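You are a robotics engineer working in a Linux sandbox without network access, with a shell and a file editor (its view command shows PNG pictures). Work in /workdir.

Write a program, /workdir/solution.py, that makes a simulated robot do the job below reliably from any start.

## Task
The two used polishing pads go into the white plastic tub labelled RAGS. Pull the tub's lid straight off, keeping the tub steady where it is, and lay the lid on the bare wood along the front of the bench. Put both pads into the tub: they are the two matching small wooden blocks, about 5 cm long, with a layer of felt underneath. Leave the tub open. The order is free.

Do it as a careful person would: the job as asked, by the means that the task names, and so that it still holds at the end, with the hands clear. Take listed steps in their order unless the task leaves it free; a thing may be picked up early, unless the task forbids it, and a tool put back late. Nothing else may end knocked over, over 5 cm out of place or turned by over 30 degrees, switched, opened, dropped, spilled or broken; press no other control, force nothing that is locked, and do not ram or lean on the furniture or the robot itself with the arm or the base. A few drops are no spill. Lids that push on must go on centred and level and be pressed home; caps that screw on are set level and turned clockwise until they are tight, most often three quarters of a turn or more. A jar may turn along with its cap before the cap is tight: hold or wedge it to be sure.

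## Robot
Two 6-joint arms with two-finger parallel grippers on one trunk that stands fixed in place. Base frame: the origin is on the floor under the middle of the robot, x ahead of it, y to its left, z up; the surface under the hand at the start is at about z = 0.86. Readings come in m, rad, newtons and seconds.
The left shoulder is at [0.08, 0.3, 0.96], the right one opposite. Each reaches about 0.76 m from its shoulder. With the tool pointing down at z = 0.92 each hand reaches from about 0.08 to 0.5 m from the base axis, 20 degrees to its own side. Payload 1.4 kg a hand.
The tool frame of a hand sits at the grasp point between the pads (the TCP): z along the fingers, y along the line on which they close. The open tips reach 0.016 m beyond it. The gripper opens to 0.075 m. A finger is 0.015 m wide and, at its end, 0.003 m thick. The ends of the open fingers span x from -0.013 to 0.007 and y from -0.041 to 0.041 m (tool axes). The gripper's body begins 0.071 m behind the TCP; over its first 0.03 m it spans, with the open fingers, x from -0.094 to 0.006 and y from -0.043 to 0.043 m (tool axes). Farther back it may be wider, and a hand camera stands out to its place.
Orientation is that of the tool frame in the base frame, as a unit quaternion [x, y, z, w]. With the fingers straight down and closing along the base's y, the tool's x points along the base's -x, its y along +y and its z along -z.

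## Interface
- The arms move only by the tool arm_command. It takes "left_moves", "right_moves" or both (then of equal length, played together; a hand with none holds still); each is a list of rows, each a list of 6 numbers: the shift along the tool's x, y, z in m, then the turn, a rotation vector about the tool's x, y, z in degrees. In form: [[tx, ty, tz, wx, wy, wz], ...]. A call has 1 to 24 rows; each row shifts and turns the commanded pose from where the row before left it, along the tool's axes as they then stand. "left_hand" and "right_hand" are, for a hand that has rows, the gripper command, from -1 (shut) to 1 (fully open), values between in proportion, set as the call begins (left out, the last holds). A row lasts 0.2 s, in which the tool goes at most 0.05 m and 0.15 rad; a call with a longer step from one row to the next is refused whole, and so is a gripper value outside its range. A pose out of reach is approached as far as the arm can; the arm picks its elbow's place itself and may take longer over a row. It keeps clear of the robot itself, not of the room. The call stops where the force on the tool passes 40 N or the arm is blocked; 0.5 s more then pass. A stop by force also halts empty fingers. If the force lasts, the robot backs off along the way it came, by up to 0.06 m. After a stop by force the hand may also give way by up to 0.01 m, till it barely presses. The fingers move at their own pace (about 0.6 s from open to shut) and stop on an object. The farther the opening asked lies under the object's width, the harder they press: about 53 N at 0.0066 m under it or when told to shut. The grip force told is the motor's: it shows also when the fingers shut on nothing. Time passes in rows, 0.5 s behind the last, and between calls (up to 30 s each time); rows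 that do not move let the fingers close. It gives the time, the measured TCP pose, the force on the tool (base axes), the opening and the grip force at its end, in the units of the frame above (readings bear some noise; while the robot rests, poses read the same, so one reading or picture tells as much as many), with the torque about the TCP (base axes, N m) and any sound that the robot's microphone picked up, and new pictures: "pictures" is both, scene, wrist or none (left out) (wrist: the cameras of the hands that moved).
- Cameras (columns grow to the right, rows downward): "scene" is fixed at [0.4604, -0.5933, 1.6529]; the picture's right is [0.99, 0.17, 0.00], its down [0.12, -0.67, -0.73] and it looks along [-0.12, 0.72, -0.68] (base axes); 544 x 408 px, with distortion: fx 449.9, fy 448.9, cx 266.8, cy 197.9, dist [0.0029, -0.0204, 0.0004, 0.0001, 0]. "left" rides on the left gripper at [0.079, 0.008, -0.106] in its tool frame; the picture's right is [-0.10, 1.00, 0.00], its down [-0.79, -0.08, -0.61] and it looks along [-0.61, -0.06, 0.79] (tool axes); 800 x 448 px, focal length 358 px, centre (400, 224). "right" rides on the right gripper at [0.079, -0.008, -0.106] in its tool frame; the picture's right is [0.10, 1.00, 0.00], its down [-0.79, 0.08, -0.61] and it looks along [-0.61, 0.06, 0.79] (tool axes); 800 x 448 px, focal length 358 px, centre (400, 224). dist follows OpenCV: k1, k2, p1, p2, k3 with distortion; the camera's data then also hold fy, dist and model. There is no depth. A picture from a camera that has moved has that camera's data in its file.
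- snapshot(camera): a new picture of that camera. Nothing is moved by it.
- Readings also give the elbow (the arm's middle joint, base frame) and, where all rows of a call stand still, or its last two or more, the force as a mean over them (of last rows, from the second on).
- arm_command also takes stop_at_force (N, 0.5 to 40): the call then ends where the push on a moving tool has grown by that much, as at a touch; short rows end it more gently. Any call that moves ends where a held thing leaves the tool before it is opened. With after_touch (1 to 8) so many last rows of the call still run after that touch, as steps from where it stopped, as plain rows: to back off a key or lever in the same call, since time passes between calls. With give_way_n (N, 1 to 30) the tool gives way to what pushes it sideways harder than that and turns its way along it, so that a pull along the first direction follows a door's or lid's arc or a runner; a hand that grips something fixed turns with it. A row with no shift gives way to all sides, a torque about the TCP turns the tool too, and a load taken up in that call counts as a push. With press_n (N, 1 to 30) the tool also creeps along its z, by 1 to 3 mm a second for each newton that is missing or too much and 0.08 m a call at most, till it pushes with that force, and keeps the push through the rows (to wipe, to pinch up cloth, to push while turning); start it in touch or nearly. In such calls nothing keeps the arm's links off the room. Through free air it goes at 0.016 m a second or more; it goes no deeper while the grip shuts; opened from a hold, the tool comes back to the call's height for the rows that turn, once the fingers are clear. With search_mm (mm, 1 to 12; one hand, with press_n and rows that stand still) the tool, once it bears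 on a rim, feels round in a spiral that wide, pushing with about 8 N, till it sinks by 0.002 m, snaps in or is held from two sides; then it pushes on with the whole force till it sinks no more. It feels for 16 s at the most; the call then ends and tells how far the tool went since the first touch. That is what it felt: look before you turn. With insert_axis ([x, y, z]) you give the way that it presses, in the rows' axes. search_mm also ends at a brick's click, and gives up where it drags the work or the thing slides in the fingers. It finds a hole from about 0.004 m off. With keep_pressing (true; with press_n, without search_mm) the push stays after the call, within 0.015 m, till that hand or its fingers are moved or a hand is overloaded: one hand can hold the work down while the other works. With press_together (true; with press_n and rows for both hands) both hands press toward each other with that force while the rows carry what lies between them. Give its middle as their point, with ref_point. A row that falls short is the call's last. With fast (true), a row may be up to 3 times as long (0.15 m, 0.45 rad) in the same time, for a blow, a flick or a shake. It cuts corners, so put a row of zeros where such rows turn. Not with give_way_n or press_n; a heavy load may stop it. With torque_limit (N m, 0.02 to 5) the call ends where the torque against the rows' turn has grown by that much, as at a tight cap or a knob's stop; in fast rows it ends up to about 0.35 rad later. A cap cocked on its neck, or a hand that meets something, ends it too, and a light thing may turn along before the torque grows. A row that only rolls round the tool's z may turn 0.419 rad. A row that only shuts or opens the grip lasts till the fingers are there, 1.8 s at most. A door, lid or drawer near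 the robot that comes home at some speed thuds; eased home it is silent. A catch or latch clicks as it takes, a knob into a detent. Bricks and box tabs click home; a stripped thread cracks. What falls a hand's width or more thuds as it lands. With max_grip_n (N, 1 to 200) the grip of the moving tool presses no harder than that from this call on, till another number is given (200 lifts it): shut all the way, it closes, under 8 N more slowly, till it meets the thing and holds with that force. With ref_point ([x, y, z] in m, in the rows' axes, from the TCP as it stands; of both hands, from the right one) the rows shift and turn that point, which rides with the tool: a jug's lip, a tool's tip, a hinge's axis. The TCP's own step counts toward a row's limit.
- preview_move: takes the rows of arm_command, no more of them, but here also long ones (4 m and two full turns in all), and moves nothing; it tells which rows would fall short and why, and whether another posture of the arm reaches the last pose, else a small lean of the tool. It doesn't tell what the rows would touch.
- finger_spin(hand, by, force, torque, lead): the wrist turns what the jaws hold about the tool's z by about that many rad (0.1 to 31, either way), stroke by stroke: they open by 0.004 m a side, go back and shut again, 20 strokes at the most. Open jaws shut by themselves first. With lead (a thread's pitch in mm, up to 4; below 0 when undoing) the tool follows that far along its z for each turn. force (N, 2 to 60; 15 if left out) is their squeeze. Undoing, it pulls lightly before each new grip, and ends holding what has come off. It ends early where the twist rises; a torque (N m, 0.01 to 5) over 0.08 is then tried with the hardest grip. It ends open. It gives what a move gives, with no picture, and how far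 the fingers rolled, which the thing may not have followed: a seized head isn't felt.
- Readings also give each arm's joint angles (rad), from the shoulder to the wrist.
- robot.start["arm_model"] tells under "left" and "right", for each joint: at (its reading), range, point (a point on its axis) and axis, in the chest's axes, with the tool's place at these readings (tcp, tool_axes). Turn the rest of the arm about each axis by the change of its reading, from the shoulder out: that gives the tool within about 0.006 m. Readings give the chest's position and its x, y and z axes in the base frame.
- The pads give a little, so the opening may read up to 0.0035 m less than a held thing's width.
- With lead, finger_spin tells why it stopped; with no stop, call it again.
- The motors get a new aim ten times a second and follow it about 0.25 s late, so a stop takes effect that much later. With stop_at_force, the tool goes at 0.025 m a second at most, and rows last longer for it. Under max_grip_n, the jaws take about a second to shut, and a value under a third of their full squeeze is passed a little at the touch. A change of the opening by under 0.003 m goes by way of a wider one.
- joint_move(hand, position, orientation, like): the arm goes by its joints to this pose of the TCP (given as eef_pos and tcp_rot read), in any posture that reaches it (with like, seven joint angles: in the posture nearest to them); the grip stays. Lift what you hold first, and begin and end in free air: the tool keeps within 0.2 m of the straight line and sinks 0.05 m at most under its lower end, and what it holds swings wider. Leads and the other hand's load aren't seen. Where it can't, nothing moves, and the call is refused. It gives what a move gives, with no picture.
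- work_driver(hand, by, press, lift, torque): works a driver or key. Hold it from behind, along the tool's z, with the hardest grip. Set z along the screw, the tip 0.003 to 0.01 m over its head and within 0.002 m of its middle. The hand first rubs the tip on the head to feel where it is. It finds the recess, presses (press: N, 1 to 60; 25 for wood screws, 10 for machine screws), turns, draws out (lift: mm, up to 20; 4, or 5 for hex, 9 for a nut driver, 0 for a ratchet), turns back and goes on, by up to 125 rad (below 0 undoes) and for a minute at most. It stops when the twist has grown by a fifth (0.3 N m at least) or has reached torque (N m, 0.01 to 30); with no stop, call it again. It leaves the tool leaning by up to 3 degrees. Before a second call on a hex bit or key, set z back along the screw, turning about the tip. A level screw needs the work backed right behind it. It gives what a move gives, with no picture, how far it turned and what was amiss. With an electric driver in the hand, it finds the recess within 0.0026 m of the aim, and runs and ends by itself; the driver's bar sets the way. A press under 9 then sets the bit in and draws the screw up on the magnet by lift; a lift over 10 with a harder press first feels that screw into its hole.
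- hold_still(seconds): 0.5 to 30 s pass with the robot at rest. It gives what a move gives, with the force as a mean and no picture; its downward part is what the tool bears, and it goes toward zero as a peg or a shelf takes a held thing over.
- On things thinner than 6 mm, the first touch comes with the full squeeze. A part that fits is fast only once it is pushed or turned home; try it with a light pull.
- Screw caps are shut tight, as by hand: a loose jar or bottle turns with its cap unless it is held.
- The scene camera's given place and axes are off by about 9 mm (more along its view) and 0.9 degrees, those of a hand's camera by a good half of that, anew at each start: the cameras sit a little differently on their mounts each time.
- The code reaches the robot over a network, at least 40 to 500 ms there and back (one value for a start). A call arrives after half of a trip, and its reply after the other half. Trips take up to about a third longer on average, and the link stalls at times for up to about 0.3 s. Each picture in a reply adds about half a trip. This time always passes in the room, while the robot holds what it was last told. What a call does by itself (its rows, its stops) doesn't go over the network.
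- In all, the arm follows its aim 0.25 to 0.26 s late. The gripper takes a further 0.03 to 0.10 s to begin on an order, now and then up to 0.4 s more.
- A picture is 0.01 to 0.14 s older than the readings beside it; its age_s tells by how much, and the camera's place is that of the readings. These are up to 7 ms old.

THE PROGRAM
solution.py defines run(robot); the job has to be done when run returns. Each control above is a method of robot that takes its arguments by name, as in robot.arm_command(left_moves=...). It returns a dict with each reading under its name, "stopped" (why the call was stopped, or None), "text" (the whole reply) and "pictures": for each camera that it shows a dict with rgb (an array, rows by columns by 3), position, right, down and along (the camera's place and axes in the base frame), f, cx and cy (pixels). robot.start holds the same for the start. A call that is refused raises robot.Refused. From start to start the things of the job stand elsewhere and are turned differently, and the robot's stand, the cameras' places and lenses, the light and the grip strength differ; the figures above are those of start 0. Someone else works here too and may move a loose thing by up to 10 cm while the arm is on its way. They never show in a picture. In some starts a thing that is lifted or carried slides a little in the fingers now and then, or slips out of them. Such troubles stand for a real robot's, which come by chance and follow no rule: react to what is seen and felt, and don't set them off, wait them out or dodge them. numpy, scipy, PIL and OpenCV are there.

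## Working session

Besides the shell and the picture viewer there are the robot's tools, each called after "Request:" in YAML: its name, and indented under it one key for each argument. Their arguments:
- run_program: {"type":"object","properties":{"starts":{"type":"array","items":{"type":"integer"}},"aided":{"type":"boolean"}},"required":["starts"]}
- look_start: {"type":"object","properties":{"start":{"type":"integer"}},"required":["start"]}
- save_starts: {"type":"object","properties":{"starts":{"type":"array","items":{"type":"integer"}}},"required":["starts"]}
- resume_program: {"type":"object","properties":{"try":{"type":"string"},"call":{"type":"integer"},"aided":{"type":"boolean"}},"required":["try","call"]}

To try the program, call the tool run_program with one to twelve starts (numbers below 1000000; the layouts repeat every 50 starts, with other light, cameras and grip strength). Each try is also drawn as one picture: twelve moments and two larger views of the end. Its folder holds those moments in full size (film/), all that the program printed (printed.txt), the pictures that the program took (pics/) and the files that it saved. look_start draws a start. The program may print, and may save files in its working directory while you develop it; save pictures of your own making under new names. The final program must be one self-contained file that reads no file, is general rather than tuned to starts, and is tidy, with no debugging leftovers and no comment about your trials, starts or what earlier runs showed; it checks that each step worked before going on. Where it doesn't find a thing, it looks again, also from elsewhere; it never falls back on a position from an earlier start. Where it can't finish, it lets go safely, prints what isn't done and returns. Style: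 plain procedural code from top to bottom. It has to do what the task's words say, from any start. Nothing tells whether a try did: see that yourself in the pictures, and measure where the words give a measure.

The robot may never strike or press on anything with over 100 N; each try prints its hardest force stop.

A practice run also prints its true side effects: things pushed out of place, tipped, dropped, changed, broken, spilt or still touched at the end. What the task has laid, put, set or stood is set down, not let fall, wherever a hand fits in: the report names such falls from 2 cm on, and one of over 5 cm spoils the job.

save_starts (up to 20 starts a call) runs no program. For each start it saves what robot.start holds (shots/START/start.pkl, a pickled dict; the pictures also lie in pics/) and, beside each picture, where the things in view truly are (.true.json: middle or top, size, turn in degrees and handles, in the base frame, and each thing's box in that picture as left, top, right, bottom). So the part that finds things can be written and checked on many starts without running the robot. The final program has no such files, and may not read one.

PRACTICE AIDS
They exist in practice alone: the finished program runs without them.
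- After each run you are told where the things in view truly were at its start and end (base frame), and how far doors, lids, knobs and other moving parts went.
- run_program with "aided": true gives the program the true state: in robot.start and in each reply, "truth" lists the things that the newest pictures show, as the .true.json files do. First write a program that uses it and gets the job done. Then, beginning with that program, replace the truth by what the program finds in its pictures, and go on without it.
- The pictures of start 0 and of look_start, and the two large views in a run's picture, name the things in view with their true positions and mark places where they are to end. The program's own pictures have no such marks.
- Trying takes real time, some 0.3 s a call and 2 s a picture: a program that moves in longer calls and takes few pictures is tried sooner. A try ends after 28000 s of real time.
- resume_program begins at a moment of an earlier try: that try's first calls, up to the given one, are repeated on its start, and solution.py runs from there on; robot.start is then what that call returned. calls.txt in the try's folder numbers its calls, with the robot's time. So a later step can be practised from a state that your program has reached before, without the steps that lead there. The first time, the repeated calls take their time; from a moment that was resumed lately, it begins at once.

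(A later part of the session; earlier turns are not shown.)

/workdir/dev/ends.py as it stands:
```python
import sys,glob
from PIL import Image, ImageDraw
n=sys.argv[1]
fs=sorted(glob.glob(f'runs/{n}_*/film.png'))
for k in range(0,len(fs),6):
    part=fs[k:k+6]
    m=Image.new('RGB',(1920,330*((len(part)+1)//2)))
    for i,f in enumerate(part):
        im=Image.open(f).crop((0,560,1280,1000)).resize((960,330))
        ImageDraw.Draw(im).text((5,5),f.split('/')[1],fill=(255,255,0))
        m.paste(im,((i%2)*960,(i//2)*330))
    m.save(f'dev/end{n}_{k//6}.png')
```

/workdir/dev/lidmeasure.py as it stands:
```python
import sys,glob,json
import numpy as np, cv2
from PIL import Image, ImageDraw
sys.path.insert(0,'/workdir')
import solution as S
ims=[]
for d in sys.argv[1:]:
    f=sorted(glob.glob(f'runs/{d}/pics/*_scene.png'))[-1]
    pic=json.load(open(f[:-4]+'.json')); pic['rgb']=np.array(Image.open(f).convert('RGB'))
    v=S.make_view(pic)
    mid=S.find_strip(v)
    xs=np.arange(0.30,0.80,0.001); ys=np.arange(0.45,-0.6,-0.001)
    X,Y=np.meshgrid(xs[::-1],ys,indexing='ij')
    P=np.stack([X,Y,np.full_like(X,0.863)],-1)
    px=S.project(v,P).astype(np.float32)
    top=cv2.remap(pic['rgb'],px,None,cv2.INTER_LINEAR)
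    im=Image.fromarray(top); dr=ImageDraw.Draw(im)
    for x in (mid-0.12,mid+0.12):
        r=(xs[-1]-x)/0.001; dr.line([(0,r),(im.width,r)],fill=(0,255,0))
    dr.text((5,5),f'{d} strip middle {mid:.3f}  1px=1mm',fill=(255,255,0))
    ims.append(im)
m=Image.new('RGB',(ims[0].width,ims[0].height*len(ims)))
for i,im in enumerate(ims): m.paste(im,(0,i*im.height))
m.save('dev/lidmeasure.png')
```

View /workdir/dev/end135_0.png

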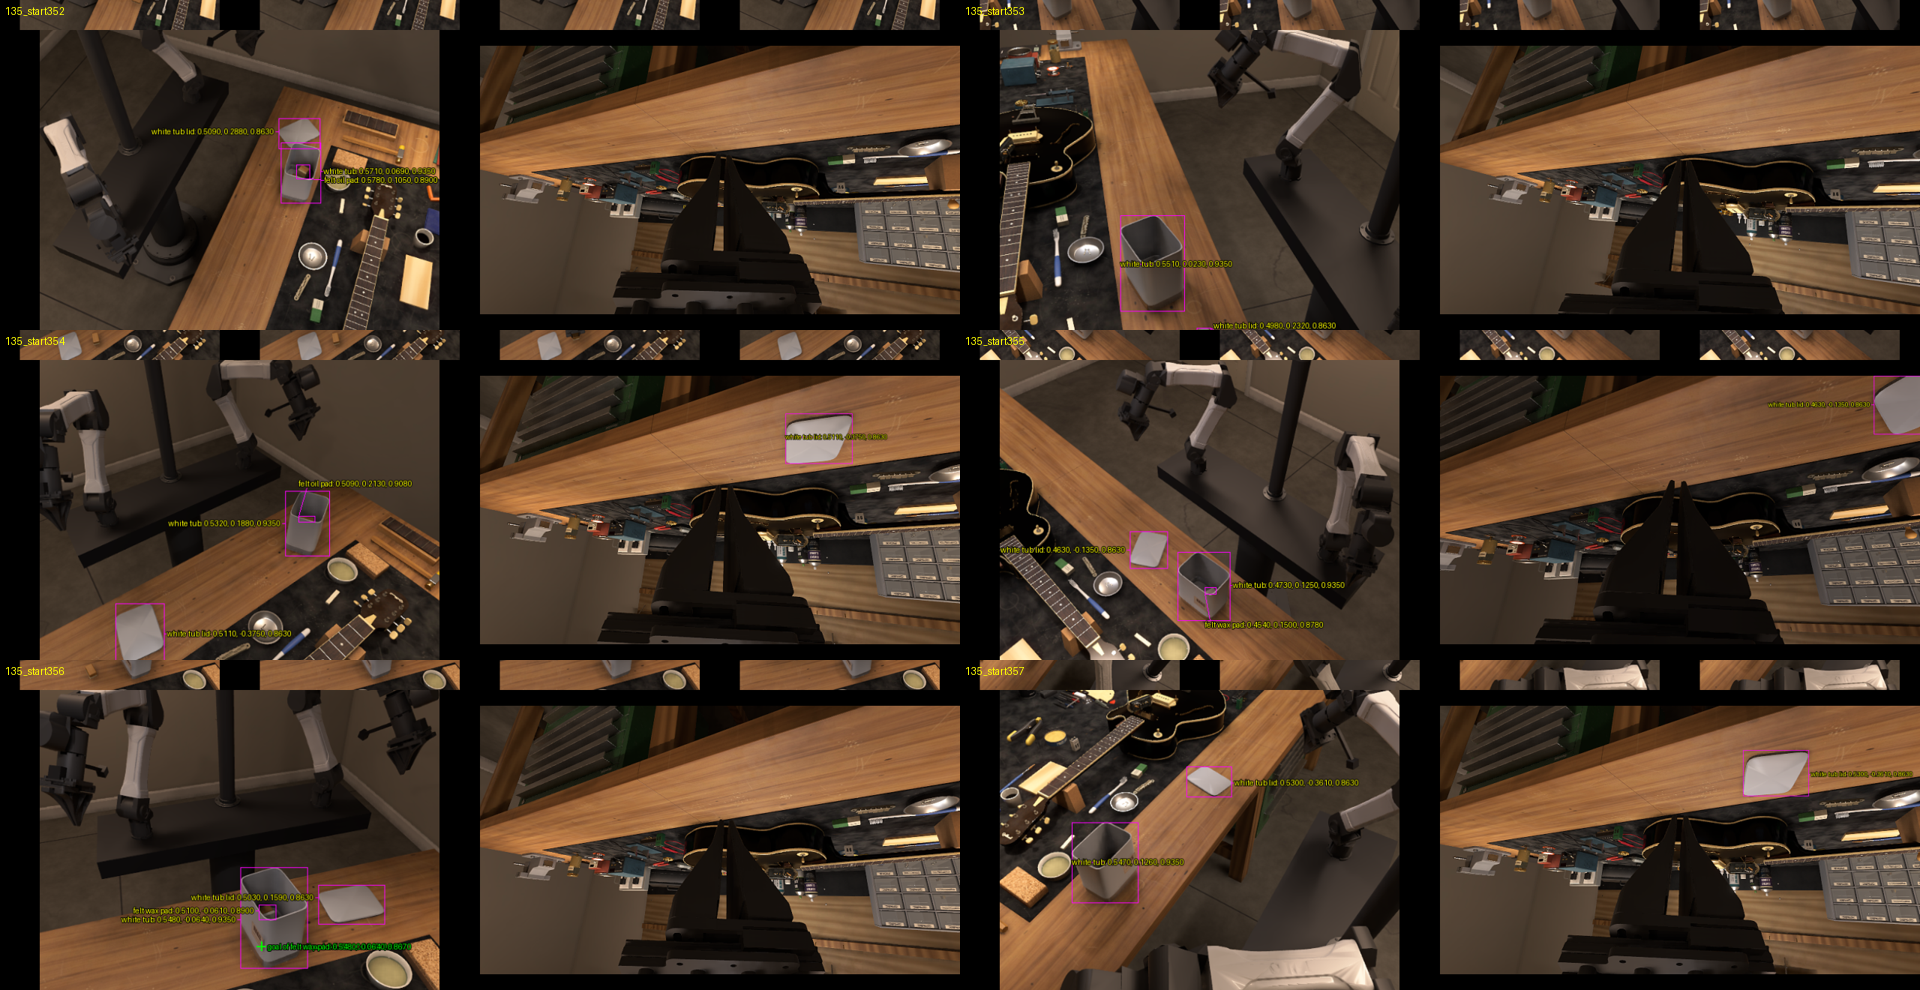

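View /workdir/dev/end135_1.png

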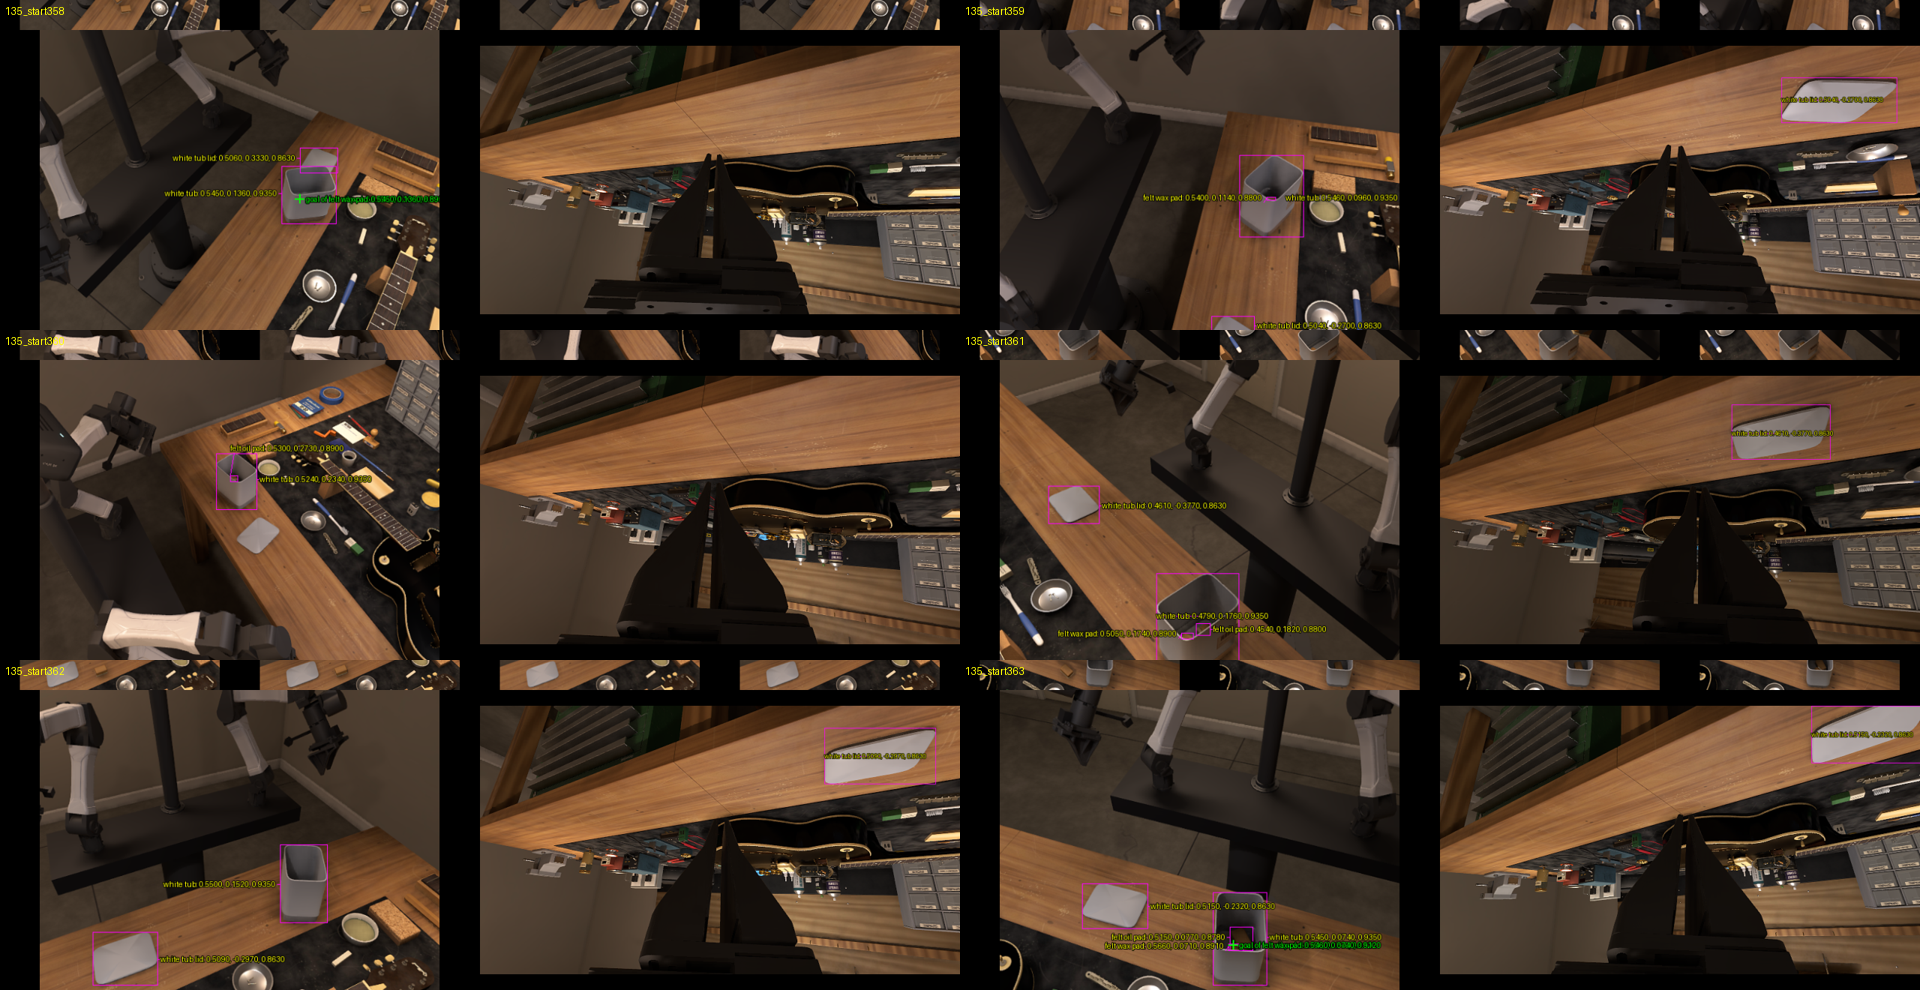

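View /workdir/dev/lidmeasure.png

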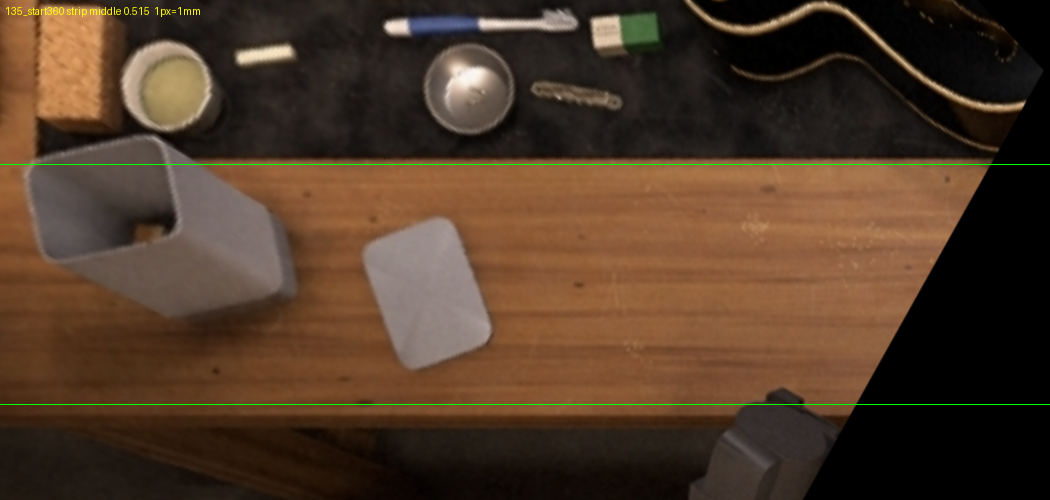

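Request:
run_program:
  starts: [364,365,366,367,368,370,372,373,375,376,394,395]

```text
start 364: the program ran to its end; ended at 278 s after 122 calls; force stops 0; side effects: none; picture: runs/136_start364/film.png
truly, at the start (base frame, m): white tub middle [0.609, 0.063, 0.935], turned -11.0 degrees; bench front strip top [0.605, -0.55, 0.86], turned -90.0 degrees; felt oil pad middle [0.685, -0.065, 0.874], turned -164.0 degrees; felt wax pad middle [0.549, -0.109, 0.874], turned -127.0 degrees; white tub lid middle [0.609, 0.063, 1.014], turned -11.0 degrees; oil dish middle [0.795, 0.28, 0.874], turned -90.0 degrees; sanding block middle [0.815, 0.37, 0.878], turned -2.0 degrees; bone nut blank middle [0.835, 0.195, 0.866], turned -82.0 degrees
truly, at the end (base frame, m): white tub middle [0.612, 0.071, 0.935], turned -11.0 degrees; bench front strip top [0.605, -0.55, 0.86], turned -90.0 degrees; white tub lid middle [0.609, -0.279, 0.863], turned -93.0 degrees
truly, parts that move: pickup selector switch turns from -22 (shut) to 22 (open) degrees: -0 at the start, -0 to -0 on the way, -0 at the end; low E tuning key turns from 0 (shut) to 360 (open) degrees: -0 at the start, -0 to -0 on the way, -0 at the end; A tuning key turns from 0 (shut) to 360 (open) degrees: -0 at the start, -0 to -0 on the way, -0 at the end; D tuning key turns from 0 (shut) to 360 (open) degrees: -0 at the start, -0 to -0 on the way, -0 at the end; high E tuning key turns from 0 (shut) to 360 (open) degrees: 0 at the start, 0 to 0 on the way, 0 at the end; bass thumbwheel turns from 0 (shut) to 360 (open) degrees: 0 at the start, 0 to 0 on the way, 0 at the end
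Setback: the right camera does not show the pad where it was expected.

start 365: the program ran to its end; ended at 219 s after 107 calls; force stops 0; side effects: none; picture: runs/136_start365/film.png
truly, at the start (base frame, m): white tub middle [0.452, -0.003, 0.935], turned -33.0 degrees; felt oil pad middle [0.422, -0.263, 0.874], turned 90.0 degrees; felt wax pad middle [0.414, -0.135, 0.874], turned 145.0 degrees; white tub lid middle [0.452, -0.003, 1.014], turned -33.0 degrees; practice fingerboard middle [0.695, 0.465, 0.875], turned -90.0 degrees; steel screw dish middle [0.645, -0.115, 0.872], turned -90.0 degrees
truly, at the end (base frame, m): white tub middle [0.454, 0.002, 0.935], turned -33.0 degrees; bench front strip top [0.455, -0.65, 0.86], turned -90.0 degrees; felt wax pad middle [0.44, -0.009, 0.88], turned 56.0 degrees; white tub lid middle [0.452, -0.439, 0.863], turned -90.0 degrees; first new fret middle [0.617, 0.465, 0.894], slid to 0.0 (shut 0.0, open 0.002); second new fret middle [0.651, 0.465, 0.894], slid to 0.0 (shut 0.0, open 0.002)
truly, parts that move: first new fret slides from 0 (shut) to 2 (open) mm: 0 at the start, 0 to 0 on the way, 0 at the end; second new fret slides from 0 (shut) to 2 (open) mm: 0 at the start, 0 to 0 on the way, 0 at the end; pickup selector switch turns from -22 (shut) to 22 (open) degrees: -0 at the start, -0 to -0 on the way, -0 at the end; third new fret slides from 0 (shut) to 2 (open) mm: 0 at the start, 0 to 0 on the way, 0 at the end; bass thumbwheel turns from 0 (shut) to 360 (open) degrees: 0 at the start, 0 to 0 on the way, 0 at the end; D tuning key turns from 0 (shut) to 360 (open) degrees: -0 at the start, -0 to -0 on the way, -0 at the end

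start 366: the program ran to its end; ended at 226 s after 114 calls; force stops 0; side effects: none; picture: runs/136_start366/film.png
truly, at the start (base frame, m): white tub middle [0.485, 0.048, 0.935], turned -18.0 degrees; bench front strip top [0.455, -0.65, 0.86], turned -90.0 degrees; felt oil pad middle [0.545, -0.129, 0.874], turned -75.0 degrees; felt wax pad middle [0.412, -0.102, 0.874], turned -20.0 degrees; guitar bridge middle [0.645, -0.215, 0.869], turned -10.0 degrees; sanding block middle [0.665, 0.27, 0.878], turned -2.0 degrees; first new fret middle [0.617, 0.465, 0.894], slid to 0.0 (shut 0.0, open 0.002); oil dish middle [0.645, 0.18, 0.874], turned -90.0 degrees; white tub lid middle [0.485, 0.048, 1.014], turned -18.0 degrees; second new fret middle [0.651, 0.465, 0.894], slid to 0.0 (shut 0.0, open 0.002); green buffing compound bar middle [0.703, -0.268, 0.871], turned -84.0 degrees; steel screw dish middle [0.645, -0.115, 0.872], turned -90.0 degrees; practice fingerboard middle [0.695, 0.465, 0.875], turned -90.0 degrees; bone nut blank middle [0.685, 0.095, 0.866], turned -82.0 degrees; fret hammer middle [0.725, 0.375, 0.87], turned 0.0 degrees; old toothbrush middle [0.715, -0.12, 0.871], turned -88.0 degrees
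truly, at the end (base frame, m): white tub middle [0.491, 0.056, 0.935], turned -15.0 degrees; bench front strip top [0.455, -0.65, 0.86], turned -90.0 degrees; felt oil pad middle [0.53, 0.048, 0.89], turned -132.0 degrees; felt wax pad middle [0.475, 0.051, 0.878], turned -5.0 degrees; white tub lid middle [0.461, -0.298, 0.863], turned -79.0 degrees; first new fret middle [0.617, 0.465, 0.894], slid to 0.0 (shut 0.0, open 0.002); second new fret middle [0.651, 0.465, 0.894], slid to 0.0 (shut 0.0, open 0.002)
truly, parts that move: first new fret slides from 0 (shut) to 2 (open) mm: 0 at the start, 0 to 0 on the way, 0 at the end; second new fret slides from 0 (shut) to 2 (open) mm: 0 at the start, 0 to 0 on the way, 0 at the end; low E tuning key turns from 0 (shut) to 360 (open) degrees: -0 at the start, -0 to -0 on the way, -0 at the end; A tuning key turns from 0 (shut) to 360 (open) degrees: -0 at the start, -0 to -0 on the way, -0 at the end; D tuning key turns from 0 (shut) to 360 (open) degrees: -0 at the start, -0 to -0 on the way, -0 at the end; high E tuning key turns from 0 (shut) to 360 (open) degrees: 0 at the start, 0 to 0 on the way, 0 at the end; pickup selector switch turns from -22 (shut) to 22 (open) degrees: -0 at the start, -0 to -0 on the way, -0 at the end; third new fret slides from 0 (shut) to 2 (open) mm: 0 at the start, 0 to 0 on the way, 0 at the end

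start 367: the program ran to its end; ended at 230 s after 110 calls; force stops 0; side effects: none; picture: runs/136_start367/film.png
truly, at the start (base frame, m): white tub middle [0.461, 0.195, 0.935], turned 167.0 degrees; felt oil pad middle [0.475, -0.159, 0.874], turned 134.0 degrees; felt wax pad middle [0.528, -0.037, 0.874], turned 98.0 degrees; white tub lid middle [0.461, 0.195, 1.014], turned 167.0 degrees; guitar bridge middle [0.645, -0.165, 0.869], turned -10.0 degrees; pickup selector switch middle [0.7, -0.334, 0.967], turned to -0.0 degrees (shut -22.0, open 22.0); green buffing compound bar middle [0.703, -0.218, 0.871], turned -84.0 degrees; pickup screw middle [0.638, -0.065, 0.869], turned -77.0 degrees; steel screw dish middle [0.645, -0.065, 0.872], turned -90.0 degrees; oil dish middle [0.645, 0.23, 0.874], turned -90.0 degrees; old toothbrush middle [0.715, -0.07, 0.871], turned -88.0 degrees; bone nut blank middle [0.685, 0.145, 0.866], turned -82.0 degrees; gold guitar middle [0.8, -0.251, 0.926], turned -90.0 degrees; bass thumbwheel middle [0.761, -0.538, 0.971], turned to 0.0 degrees (shut 0.0, open 360.0); practice fingerboard middle [0.695, 0.515, 0.875], turned -90.0 degrees
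truly, at the end (base frame, m): white tub middle [0.463, 0.203, 0.935], turned 167.0 degrees; bench front strip top [0.455, -0.6, 0.86], turned -90.0 degrees; felt oil pad middle [0.452, 0.217, 0.894], turned -116.0 degrees; white tub lid middle [0.472, -0.333, 0.863], turned 88.0 degrees; first new fret middle [0.617, 0.515, 0.894], slid to 0.0 (shut 0.0, open 0.002); second new fret middle [0.651, 0.515, 0.894], slid to 0.0 (shut 0.0, open 0.002)
truly, parts that move: pickup selector switch turns from -22 (shut) to 22 (open) degrees: -0 at the start, -0 to -0 on the way, -0 at the end; bass thumbwheel turns from 0 (shut) to 360 (open) degrees: 0 at the start, 0 to 0 on the way, 0 at the end; low E tuning key turns from 0 (shut) to 360 (open) degrees: -0 at the start, -0 to -0 on the way, -0 at the end; A tuning key turns from 0 (shut) to 360 (open) degrees: -0 at the start, -0 to -0 on the way, -0 at the end; D tuning key turns from 0 (shut) to 360 (open) degrees: -0 at the start, -0 to -0 on the way, -0 at the end; first new fret slides from 0 (shut) to 2 (open) mm: 0 at the start, 0 to 0 on the way, 0 at the end; second new fret slides from 0 (shut) to 2 (open) mm: 0 at the start, 0 to 0 on the way, 0 at the end; third new fret slides from 0 (shut) to 2 (open) mm: 0 at the start, 0 to 0 on the way, 0 at the end

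start 368: the program ran to its end; ended at 261 s after 116 calls; force stops 0; side effects: none; picture: runs/136_start368/film.png
truly, at the start (base frame, m): white tub middle [0.497, 0.088, 0.935], turned -120.0 degrees; felt oil pad middle [0.482, -0.079, 0.874], turned 43.0 degrees; felt wax pad middle [0.379, -0.277, 0.874], turned -97.0 degrees; white tub lid middle [0.497, 0.088, 1.014], turned -120.0 degrees; sanding block middle [0.665, 0.27, 0.878], turned -2.0 degrees; first new fret middle [0.617, 0.465, 0.894], slid to 0.0 (shut 0.0, open 0.002); practice fingerboard middle [0.695, 0.465, 0.875], turned -90.0 degrees; guitar bridge middle [0.645, -0.215, 0.869], turned -10.0 degrees; bone nut blank middle [0.685, 0.095, 0.866], turned -82.0 degrees; fret hammer middle [0.725, 0.375, 0.87], turned 0.0 degrees; D tuning key middle [0.749, 0.165, 0.905], turned to -0.0 degrees (shut 0.0, open 360.0); steel screw dish middle [0.645, -0.115, 0.872], turned -90.0 degrees; A tuning key middle [0.749, 0.13, 0.914], turned to -0.0 degrees (shut 0.0, open 360.0); green buffing compound bar middle [0.703, -0.268, 0.871], turned -84.0 degrees; low E tuning key middle [0.749, 0.095, 0.922], turned to -0.0 degrees (shut 0.0, open 360.0)
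truly, at the end (base frame, m): white tub middle [0.499, 0.098, 0.935], turned -121.0 degrees; bench front strip top [0.455, -0.65, 0.86], turned -90.0 degrees; white tub lid middle [0.449, 0.367, 0.863], turned -132.0 degrees
truly, parts that move: first new fret slides from 0 (shut) to 2 (open) mm: 0 at the start, 0 to 0 on the way, 0 at the end; D tuning key turns from 0 (shut) to 360 (open) degrees: -0 at the start, -0 to -0 on the way, -0 at the end; A tuning key turns from 0 (shut) to 360 (open) degrees: -0 at the start, -0 to -0 on the way, -0 at the end; low E tuning key turns from 0 (shut) to 360 (open) degrees: -0 at the start, -0 to -0 on the way, -0 at the end; second new fret slides from 0 (shut) to 2 (open) mm: 0 at the start, 0 to 0 on the way, 0 at the end; third new fret slides from 0 (shut) to 2 (open) mm: 0 at the start, 0 to 0 on the way, 0 at the end; pickup selector switch turns from -22 (shut) to 22 (open) degrees: -0 at the start, -0 to -0 on the way, -0 at the end

start 370: the program ran to its end; ended at 248 s after 118 calls; force stops 0; side effects: none; picture: runs/136_start370/film.png
truly, at the start (base frame, m): white tub middle [0.542, 0.087, 0.935], turned -109.0 degrees; felt oil pad middle [0.58, -0.065, 0.874], turned -12.0 degrees; felt wax pad middle [0.457, -0.178, 0.874], turned 122.0 degrees; white tub lid middle [0.542, 0.087, 1.014], turned -109.0 degrees; oil dish middle [0.695, 0.28, 0.874], turned -90.0 degrees; sanding block middle [0.715, 0.37, 0.878], turned -2.0 degrees; guitar bridge middle [0.695, -0.115, 0.869], turned -10.0 degrees; bone nut blank middle [0.735, 0.195, 0.866], turned -82.0 degrees; green buffing compound bar middle [0.753, -0.168, 0.871], turned -84.0 degrees; D tuning key middle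 [0.799, 0.265, 0.905], turned to -0.0 degrees (shut 0.0, open 360.0); A tuning key middle [0.799, 0.23, 0.914], turned to -0.0 degrees (shut 0.0, open 360.0); steel screw dish middle [0.695, -0.015, 0.872], turned -90.0 degrees; low E tuning key middle [0.799, 0.195, 0.922], turned to -0.0 degrees (shut 0.0, open 360.0); practice fingerboard middle [0.745, 0.565, 0.875], turned -90.0 degrees
truly, at the end (base frame, m): white tub middle [0.548, 0.094, 0.935], turned -110.0 degrees; bench front strip top [0.505, -0.55, 0.86], turned -90.0 degrees; felt wax pad middle [0.567, 0.112, 0.88], turned -109.0 degrees; white tub lid middle [0.518, 0.339, 0.863], turned -146.0 degrees
truly, parts that move: D tuning key turns from 0 (shut) to 360 (open) degrees: -0 at the start, -0 to -0 on the way, -0 at the end; A tuning key turns from 0 (shut) to 360 (open) degrees: -0 at the start, -0 to -0 on the way, -0 at the end; low E tuning key turns from 0 (shut) to 360 (open) degrees: -0 at the start, -0 to -0 on the way, -0 at the end; pickup selector switch turns from -22 (shut) to 22 (open) degrees: -0 at the start, -0 to -0 on the way, -0 at the end; first new fret slides from 0 (shut) to 2 (open) mm: 0 at the start, 0 to 0 on the way, 0 at the end

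start 372: the program ran to its end; ended at 238 s after 116 calls; force stops 0; side effects: none; picture: runs/136_start372/film.png
truly, at the start (base frame, m): white tub middle [0.529, 0.268, 0.935], turned 162.0 degrees; felt oil pad middle [0.552, 0.041, 0.874], turned -160.0 degrees; felt wax pad middle [0.589, -0.046, 0.874], turned 55.0 degrees; white tub lid middle [0.529, 0.268, 1.014], turned 162.0 degrees; guitar bridge middle [0.695, -0.115, 0.869], turned -10.0 degrees; green buffing compound bar middle [0.753, -0.168, 0.871], turned -84.0 degrees; oil dish middle [0.695, 0.28, 0.874], turned -90.0 degrees; sanding block middle [0.715, 0.37, 0.878], turned -2.0 degrees; steel screw dish middle [0.695, -0.015, 0.872], turned -90.0 degrees; bone nut blank middle [0.735, 0.195, 0.866], turned -82.0 degrees
truly, at the end (base frame, m): white tub middle [0.531, 0.273, 0.935], turned 164.0 degrees; bench front strip top [0.505, -0.55, 0.86], turned -90.0 degrees; felt oil pad middle [0.511, 0.28, 0.906], turned 149.0 degrees; white tub lid middle [0.501, -0.19, 0.863], turned 91.0 degrees
truly, parts that move: low E tuning key turns from 0 (shut) to 360 (open) degrees: -0 at the start, -0 to -0 on the way, -0 at the end; A tuning key turns from 0 (shut) to 360 (open) degrees: -0 at the start, -0 to -0 on the way, -0 at the end; D tuning key turns from 0 (shut) to 360 (open) degrees: -0 at the start, -0 to -0 on the way, -0 at the end; high E tuning key turns from 0 (shut) to 360 (open) degrees: 0 at the start, 0 to 0 on the way, 0 at the end; pickup selector switch turns from -22 (shut) to 22 (open) degrees: -0 at the start, -0 to -0 on the way, -0 at the end; first new fret slides from 0 (shut) to 2 (open) mm: 0 at the start, 0 to 0 on the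 way, 0 at the end; second new fret slides from 0 (shut) to 2 (open) mm: 0 at the start, 0 to 0 on the way, 0 at the end; third new fret slides from 0 (shut) to 2 (open) mm: 0 at the start, 0 to 0 on the way, 0 at the end

start 373: the program ran to its end; ended at 220 s after 104 calls; force stops 0; side effects: none; picture: runs/136_start373/film.png
truly, at the start (base frame, m): white tub middle [0.491, 0.05, 0.935], turned -115.0 degrees; felt oil pad middle [0.498, -0.124, 0.874], turned 135.0 degrees; felt wax pad middle [0.415, -0.104, 0.874], turned -162.0 degrees; oil dish middle [0.645, 0.23, 0.874], turned -90.0 degrees; guitar bridge middle [0.645, -0.165, 0.869], turned -10.0 degrees; white tub lid middle [0.491, 0.05, 1.014], turned -115.0 degrees; pickup selector switch middle [0.7, -0.334, 0.967], turned to -0.0 degrees (shut -22.0, open 22.0); steel screw dish middle [0.645, -0.065, 0.872], turned -90.0 degrees; practice fingerboard middle [0.695, 0.515, 0.875], turned -90.0 degrees; gold guitar middle [0.8, -0.251, 0.926], turned -90.0 degrees
truly, at the end (base frame, m): white tub middle [0.496, 0.059, 0.935], turned -113.0 degrees; bench front strip top [0.455, -0.6, 0.86], turned -90.0 degrees; white tub lid middle [0.452, -0.271, 0.863], turned -111.0 degrees
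truly, parts that move: pickup selector switch turns from -22 (shut) to 22 (open) degrees: -0 at the start, -0 to -0 on the way, -0 at the end; first new fret slides from 0 (shut) to 2 (open) mm: 0 at the start, 0 to 0 on the way, 0 at the end; second new fret slides from 0 (shut) to 2 (open) mm: 0 at the start, 0 to 0 on the way, 0 at the end; third new fret slides from 0 (shut) to 2 (open) mm: 0 at the start, 0 to 0 on the way, 0 at the end; high E tuning key turns from 0 (shut) to 360 (open) degrees: 0 at the start, 0 to 0 on the way, 0 at the end; A tuning key turns from 0 (shut) to 360 (open) degrees: -0 at the start, -0 to -0 on the way, -0 at the end; D tuning key turns from 0 (shut) to 360 (open) degrees: -0 at the start, -0 to -0 on the way, -0 at the end

start 375: the program ran to its end; ended at 247 s after 129 calls; force stops 0; side effects: none; picture: runs/136_start375/film.png
truly, at the start (base frame, m): white tub middle [0.484, 0.003, 0.935], turned 99.0 degrees; felt oil pad middle [0.447, -0.129, 0.874], turned 134.0 degrees; felt wax pad middle [0.531, -0.267, 0.874], turned 53.0 degrees; pickup screw middle [0.638, -0.165, 0.869], turned -77.0 degrees; sanding block middle [0.665, 0.22, 0.878], turned -2.0 degrees; steel screw dish middle [0.645, -0.165, 0.872], turned -90.0 degrees; pickup screw middle [0.649, -0.168, 0.869], turned -109.0 degrees; oil dish middle [0.645, 0.13, 0.874], turned -90.0 degrees; white tub lid middle [0.484, 0.003, 1.014], turned 99.0 degrees; fret hammer middle [0.725, 0.325, 0.87], turned 0.0 degrees; bone nut blank middle [0.685, 0.045, 0.866], turned -82.0 degrees
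truly, at the end (base frame, m): white tub middle [0.492, -0.001, 0.935], turned 101.0 degrees; bench front strip top [0.455, -0.7, 0.86], turned -90.0 degrees; white tub lid middle [0.449, 0.209, 0.863], turned 90.0 degrees
truly, parts that move: first new fret slides from 0 (shut) to 2 (open) mm: 0 at the start, 0 to 0 on the way, 0 at the end; second new fret slides from 0 (shut) to 2 (open) mm: 0 at the start, 0 to 0 on the way, 0 at the end; third new fret slides from 0 (shut) to 2 (open) mm: 0 at the start, 0 to 0 on the way, 0 at the end; D tuning key turns from 0 (shut) to 360 (open) degrees: -0 at the start, -0 to -0 on the way, -0 at the end; low E tuning key turns from 0 (shut) to 360 (open) degrees: -0 at the start, -0 to -0 on the way, -0 at the end; A tuning key turns from 0 (shut) to 360 (open) degrees: -0 at the start, -0 to -0 on the way, -0 at the end; pickup selector switch turns from -22 (shut) to 22 (open) degrees: -0 at the start, -0 to -0 on the way, -0 at the end

start 376: the program ran to its end; ended at 246 s after 119 calls; force stops 0; side effects: none; picture: runs/136_start376/film.png
truly, at the start (base frame, m): white tub middle [0.507, 0.127, 0.935], turned -62.0 degrees; felt oil pad middle [0.569, -0.152, 0.874], turned 164.0 degrees; felt wax pad middle [0.433, -0.142, 0.874], turned -105.0 degrees; white tub lid middle [0.507, 0.127, 1.014], turned -62.0 degrees; oil dish middle [0.695, 0.28, 0.874], turned -90.0 degrees; sanding block middle [0.715, 0.37, 0.878], turned -2.0 degrees; guitar bridge middle [0.695, -0.115, 0.869], turned -10.0 degrees; bone nut blank middle [0.735, 0.195, 0.866], turned -82.0 degrees; first new fret middle [0.667, 0.565, 0.894], slid to 0.0 (shut 0.0, open 0.002); green buffing compound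 bar middle [0.753, -0.168, 0.871], turned -84.0 degrees; second new fret middle [0.701, 0.565, 0.894], slid to 0.0 (shut 0.0, open 0.002); D tuning key middle [0.799, 0.265, 0.905], turned to -0.0 degrees (shut 0.0, open 360.0); A tuning key middle [0.799, 0.23, 0.914], turned to -0.0 degrees (shut 0.0, open 360.0); steel screw dish middle [0.695, -0.015, 0.872], turned -90.0 degrees; low E tuning key middle [0.799, 0.195, 0.922], turned to -0.0 degrees (shut 0.0, open 360.0); practice fingerboard middle [0.745, 0.565, 0.875], turned -90.0 degrees
truly, at the end (base frame, m): white tub middle [0.512, 0.134, 0.935], turned -61.0 degrees; bench front strip top [0.505, -0.55, 0.86], turned -90.0 degrees; felt oil pad middle [0.516, 0.147, 0.88], turned 104.0 degrees; white tub lid middle [0.515, -0.291, 0.863], turned -166.0 degrees
truly, parts that move: first new fret slides from 0 (shut) to 2 (open) mm: 0 at the start, 0 to 0 on the way, 0 at the end; second new fret slides from 0 (shut) to 2 (open) mm: 0 at the start, 0 to 0 on the way, 0 at the end; D tuning key turns from 0 (shut) to 360 (open) degrees: -0 at the start, -0 to -0 on the way, -0 at the end; A tuning key turns from 0 (shut) to 360 (open) degrees: -0 at the start, -0 to -0 on the way, -0 at the end; low E tuning key turns from 0 (shut) to 360 (open) degrees: -0 at the start, -0 to -0 on the way, -0 at the end; pickup selector switch turns from -22 (shut) to 22 (open) degrees: -0 at the start, -0 to -0 on the way, -0 at the end; high E tuning key turns from 0 (shut) to 360 (open) degrees: 0 at the start, 0 to 0 on the way, 0 at the end

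start 394: the program ran to its end; ended at 226 s after 101 calls; force stops 0; side effects: none; picture: runs/136_start394/film.png
truly, at the start (base frame, m): white tub middle [0.535, 0.038, 0.935], turned -137.0 degrees; bench front strip top [0.505, -0.7, 0.86], turned -90.0 degrees; felt oil pad middle [0.497, -0.323, 0.874], turned -109.0 degrees; felt wax pad middle [0.408, -0.097, 0.874], turned -25.0 degrees; guitar bridge middle [0.695, -0.265, 0.869], turned -10.0 degrees; white tub lid middle [0.535, 0.038, 1.014], turned -137.0 degrees; steel screw dish middle [0.695, -0.165, 0.872], turned -90.0 degrees; pickup screw middle [0.699, -0.168, 0.869], turned -109.0 degrees; green buffing compound bar middle [0.753, -0.318, 0.871], turned -84.0 degrees; old toothbrush middle [0.765, -0.17, 0.871], turned -88.0 degrees
truly, at the end (base frame, m): white tub middle [0.543, 0.038, 0.935], turned -141.0 degrees; bench front strip top [0.505, -0.7, 0.86], turned -90.0 degrees; felt oil pad middle [0.525, 0.016, 0.878], turned -107.0 degrees; felt wax pad middle [0.556, 0.06, 0.891], turned 72.0 degrees; white tub lid middle [0.506, 0.258, 0.863], turned -91.0 degrees
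truly, parts that move: first new fret slides from 0 (shut) to 2 (open) mm: 0 at the start, 0 to 0 on the way, 0 at the end; A tuning key turns from 0 (shut) to 360 (open) degrees: -0 at the start, -0 to -0 on the way, -0 at the end; low E tuning key turns from 0 (shut) to 360 (open) degrees: -0 at the start, -0 to -0 on the way, -0 at the end; second new fret slides from 0 (shut) to 2 (open) mm: 0 at the start, 0 to 0 on the way, 0 at the end; pickup selector switch turns from -22 (shut) to 22 (open) degrees: -0 at the start, -0 to -0 on the way, -0 at the end; D tuning key turns from 0 (shut) to 360 (open) degrees: -0 at the start, -0 to -0 on the way, -0 at the end; bass thumbwheel turns from 0 (shut) to 360 (open) degrees: 0 at the start, 0 to 0 on the way, 0 at the end

start 395: the program ran to its end; ended at 228 s after 111 calls; force stops 0; side effects: none; picture: runs/136_start395/film.png
truly, at the start (base frame, m): white tub middle [0.561, 0.164, 0.935], turned 85.0 degrees; bench front strip top [0.505, -0.65, 0.86], turned -90.0 degrees; felt oil pad middle [0.59, -0.22, 0.874], turned 71.0 degrees; felt wax pad middle [0.471, -0.249, 0.874], turned -35.0 degrees; white tub lid middle [0.561, 0.164, 1.014], turned 85.0 degrees; guitar bridge middle [0.695, -0.215, 0.869], turned -10.0 degrees; sanding block middle [0.715, 0.27, 0.878], turned -2.0 degrees; oil dish middle [0.695, 0.18, 0.874], turned -90.0 degrees; steel screw dish middle [0.695, -0.115, 0.872], turned -90.0 degrees; green buffing compound bar middle [0.753, -0.268, 0.871], turned -84.0 degrees; pickup selector switch middle [0.75, -0.384, 0.967], turned to -0.0 degrees (shut -22.0, open 22.0); bone nut blank middle [0.735, 0.095, 0.866], turned -82.0 degrees; old toothbrush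 middle [0.765, -0.12, 0.871], turned -88.0 degrees
truly, at the end (base frame, m): white tub middle [0.568, 0.169, 0.935], turned 85.0 degrees; bench front strip top [0.505, -0.65, 0.86], turned -90.0 degrees; felt oil pad middle [0.551, 0.151, 0.88], turned 114.0 degrees
truly, parts that move: pickup selector switch turns from -22 (shut) to 22 (open) degrees: -0 at the start, -0 to -0 on the way, -0 at the end; low E tuning key turns from 0 (shut) to 360 (open) degrees: -0 at the start, -0 to -0 on the way, -0 at the end; A tuning key turns from 0 (shut) to 360 (open) degrees: -0 at the start, -0 to -0 on the way, -0 at the end; D tuning key turns from 0 (shut) to 360 (open) degrees: -0 at the start, -0 to -0 on the way, -0 at the end; first new fret slides from 0 (shut) to 2 (open) mm: 0 at the start, 0 to 0 on the way, 0 at the end; second new fret slides from 0 (shut) to 2 (open) mm: 0 at the start, 0 to 0 on the way, 0 at the end; third new fret slides from 0 (shut) to 2 (open) mm: 0 at the start, 0 to 0 on the way, 0 at the end; bass thumbwheel turns from 0 (shut) to 360 (open) degrees: 0 at the start, 0 to 0 on the way, 0 at the end
Setback: the right camera does not show the pad where it was expected.
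```

```bash
cd /workdir && python3 dev/ends.py 136; python3 dev/lidmeasure.py 136_start395; echo "pad re-looks:"; grep -l "does not show the pad" runs/13[3-6]_start*/printed.txt | wc -l; echo others:; grep -v "does not show the pad" runs/13[3-6]_start*/printed.txt | grep ':.'; cmp solution.py dev/final_v7.py && echo same-as-v7; grep -n "#" solution.py | cut -c1-170
```

```text
pad re-looks:
12
others:
runs/134_start338/printed.txt:Setback: the right hand did not get hold of the lid.
runs/134_start349/printed.txt:Setback: a pose was out of reach.
same-as-v7
54:# ---------------------------------------------------------------- geometry
114:# ---------------------------------------------------------------- arm model
231:# ---------------------------------------------------------------- moving
408:    if length(s.aim[hand][0] - p) > 0.018:  # it bears on something, which it would drag along
443:# ---------------------------------------------------------------- pictures
515:# ---------------------------------------------------------------- outlines of the things
586:# ---------------------------------------------------------------- fitting outlines to pictures
797:# ---------------------------------------------------------------- planning
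1021:# ---------------------------------------------------------------- looking
1212:            if not s.scene_shift.any():  # from afar, neither camera deserves more trust than the other
1240:    if s.lid_loose and not s.lid_off:  # a lid that lies askew spoils the outline; the hands look before they touch
1270:# ---------------------------------------------------------------- the lid
1306:        s.misses.append(expected)  # if the scene camera shows it there once more, that camera is off
1314:    for hand, (shift, _) in s.error.items():  # a loose lid can pass for the rim, so the heights seen first are kept
1362:            if s.lid_loose:  # a lid that is only just out of its seat snaps back
1413:    settle(s, {other: off_wall(s, plan.holds[other], 0.007)}, tries=2)  # a wedged tub would cling to the lower finger
1414:    fork_lid(s, plan, (0.02, 0.01, -0.0025), rise=0.003)  # the prised edge stands a little proud
1491:# ---------------------------------------------------------------- the pads
1544:# ---------------------------------------------------------------- the job
```

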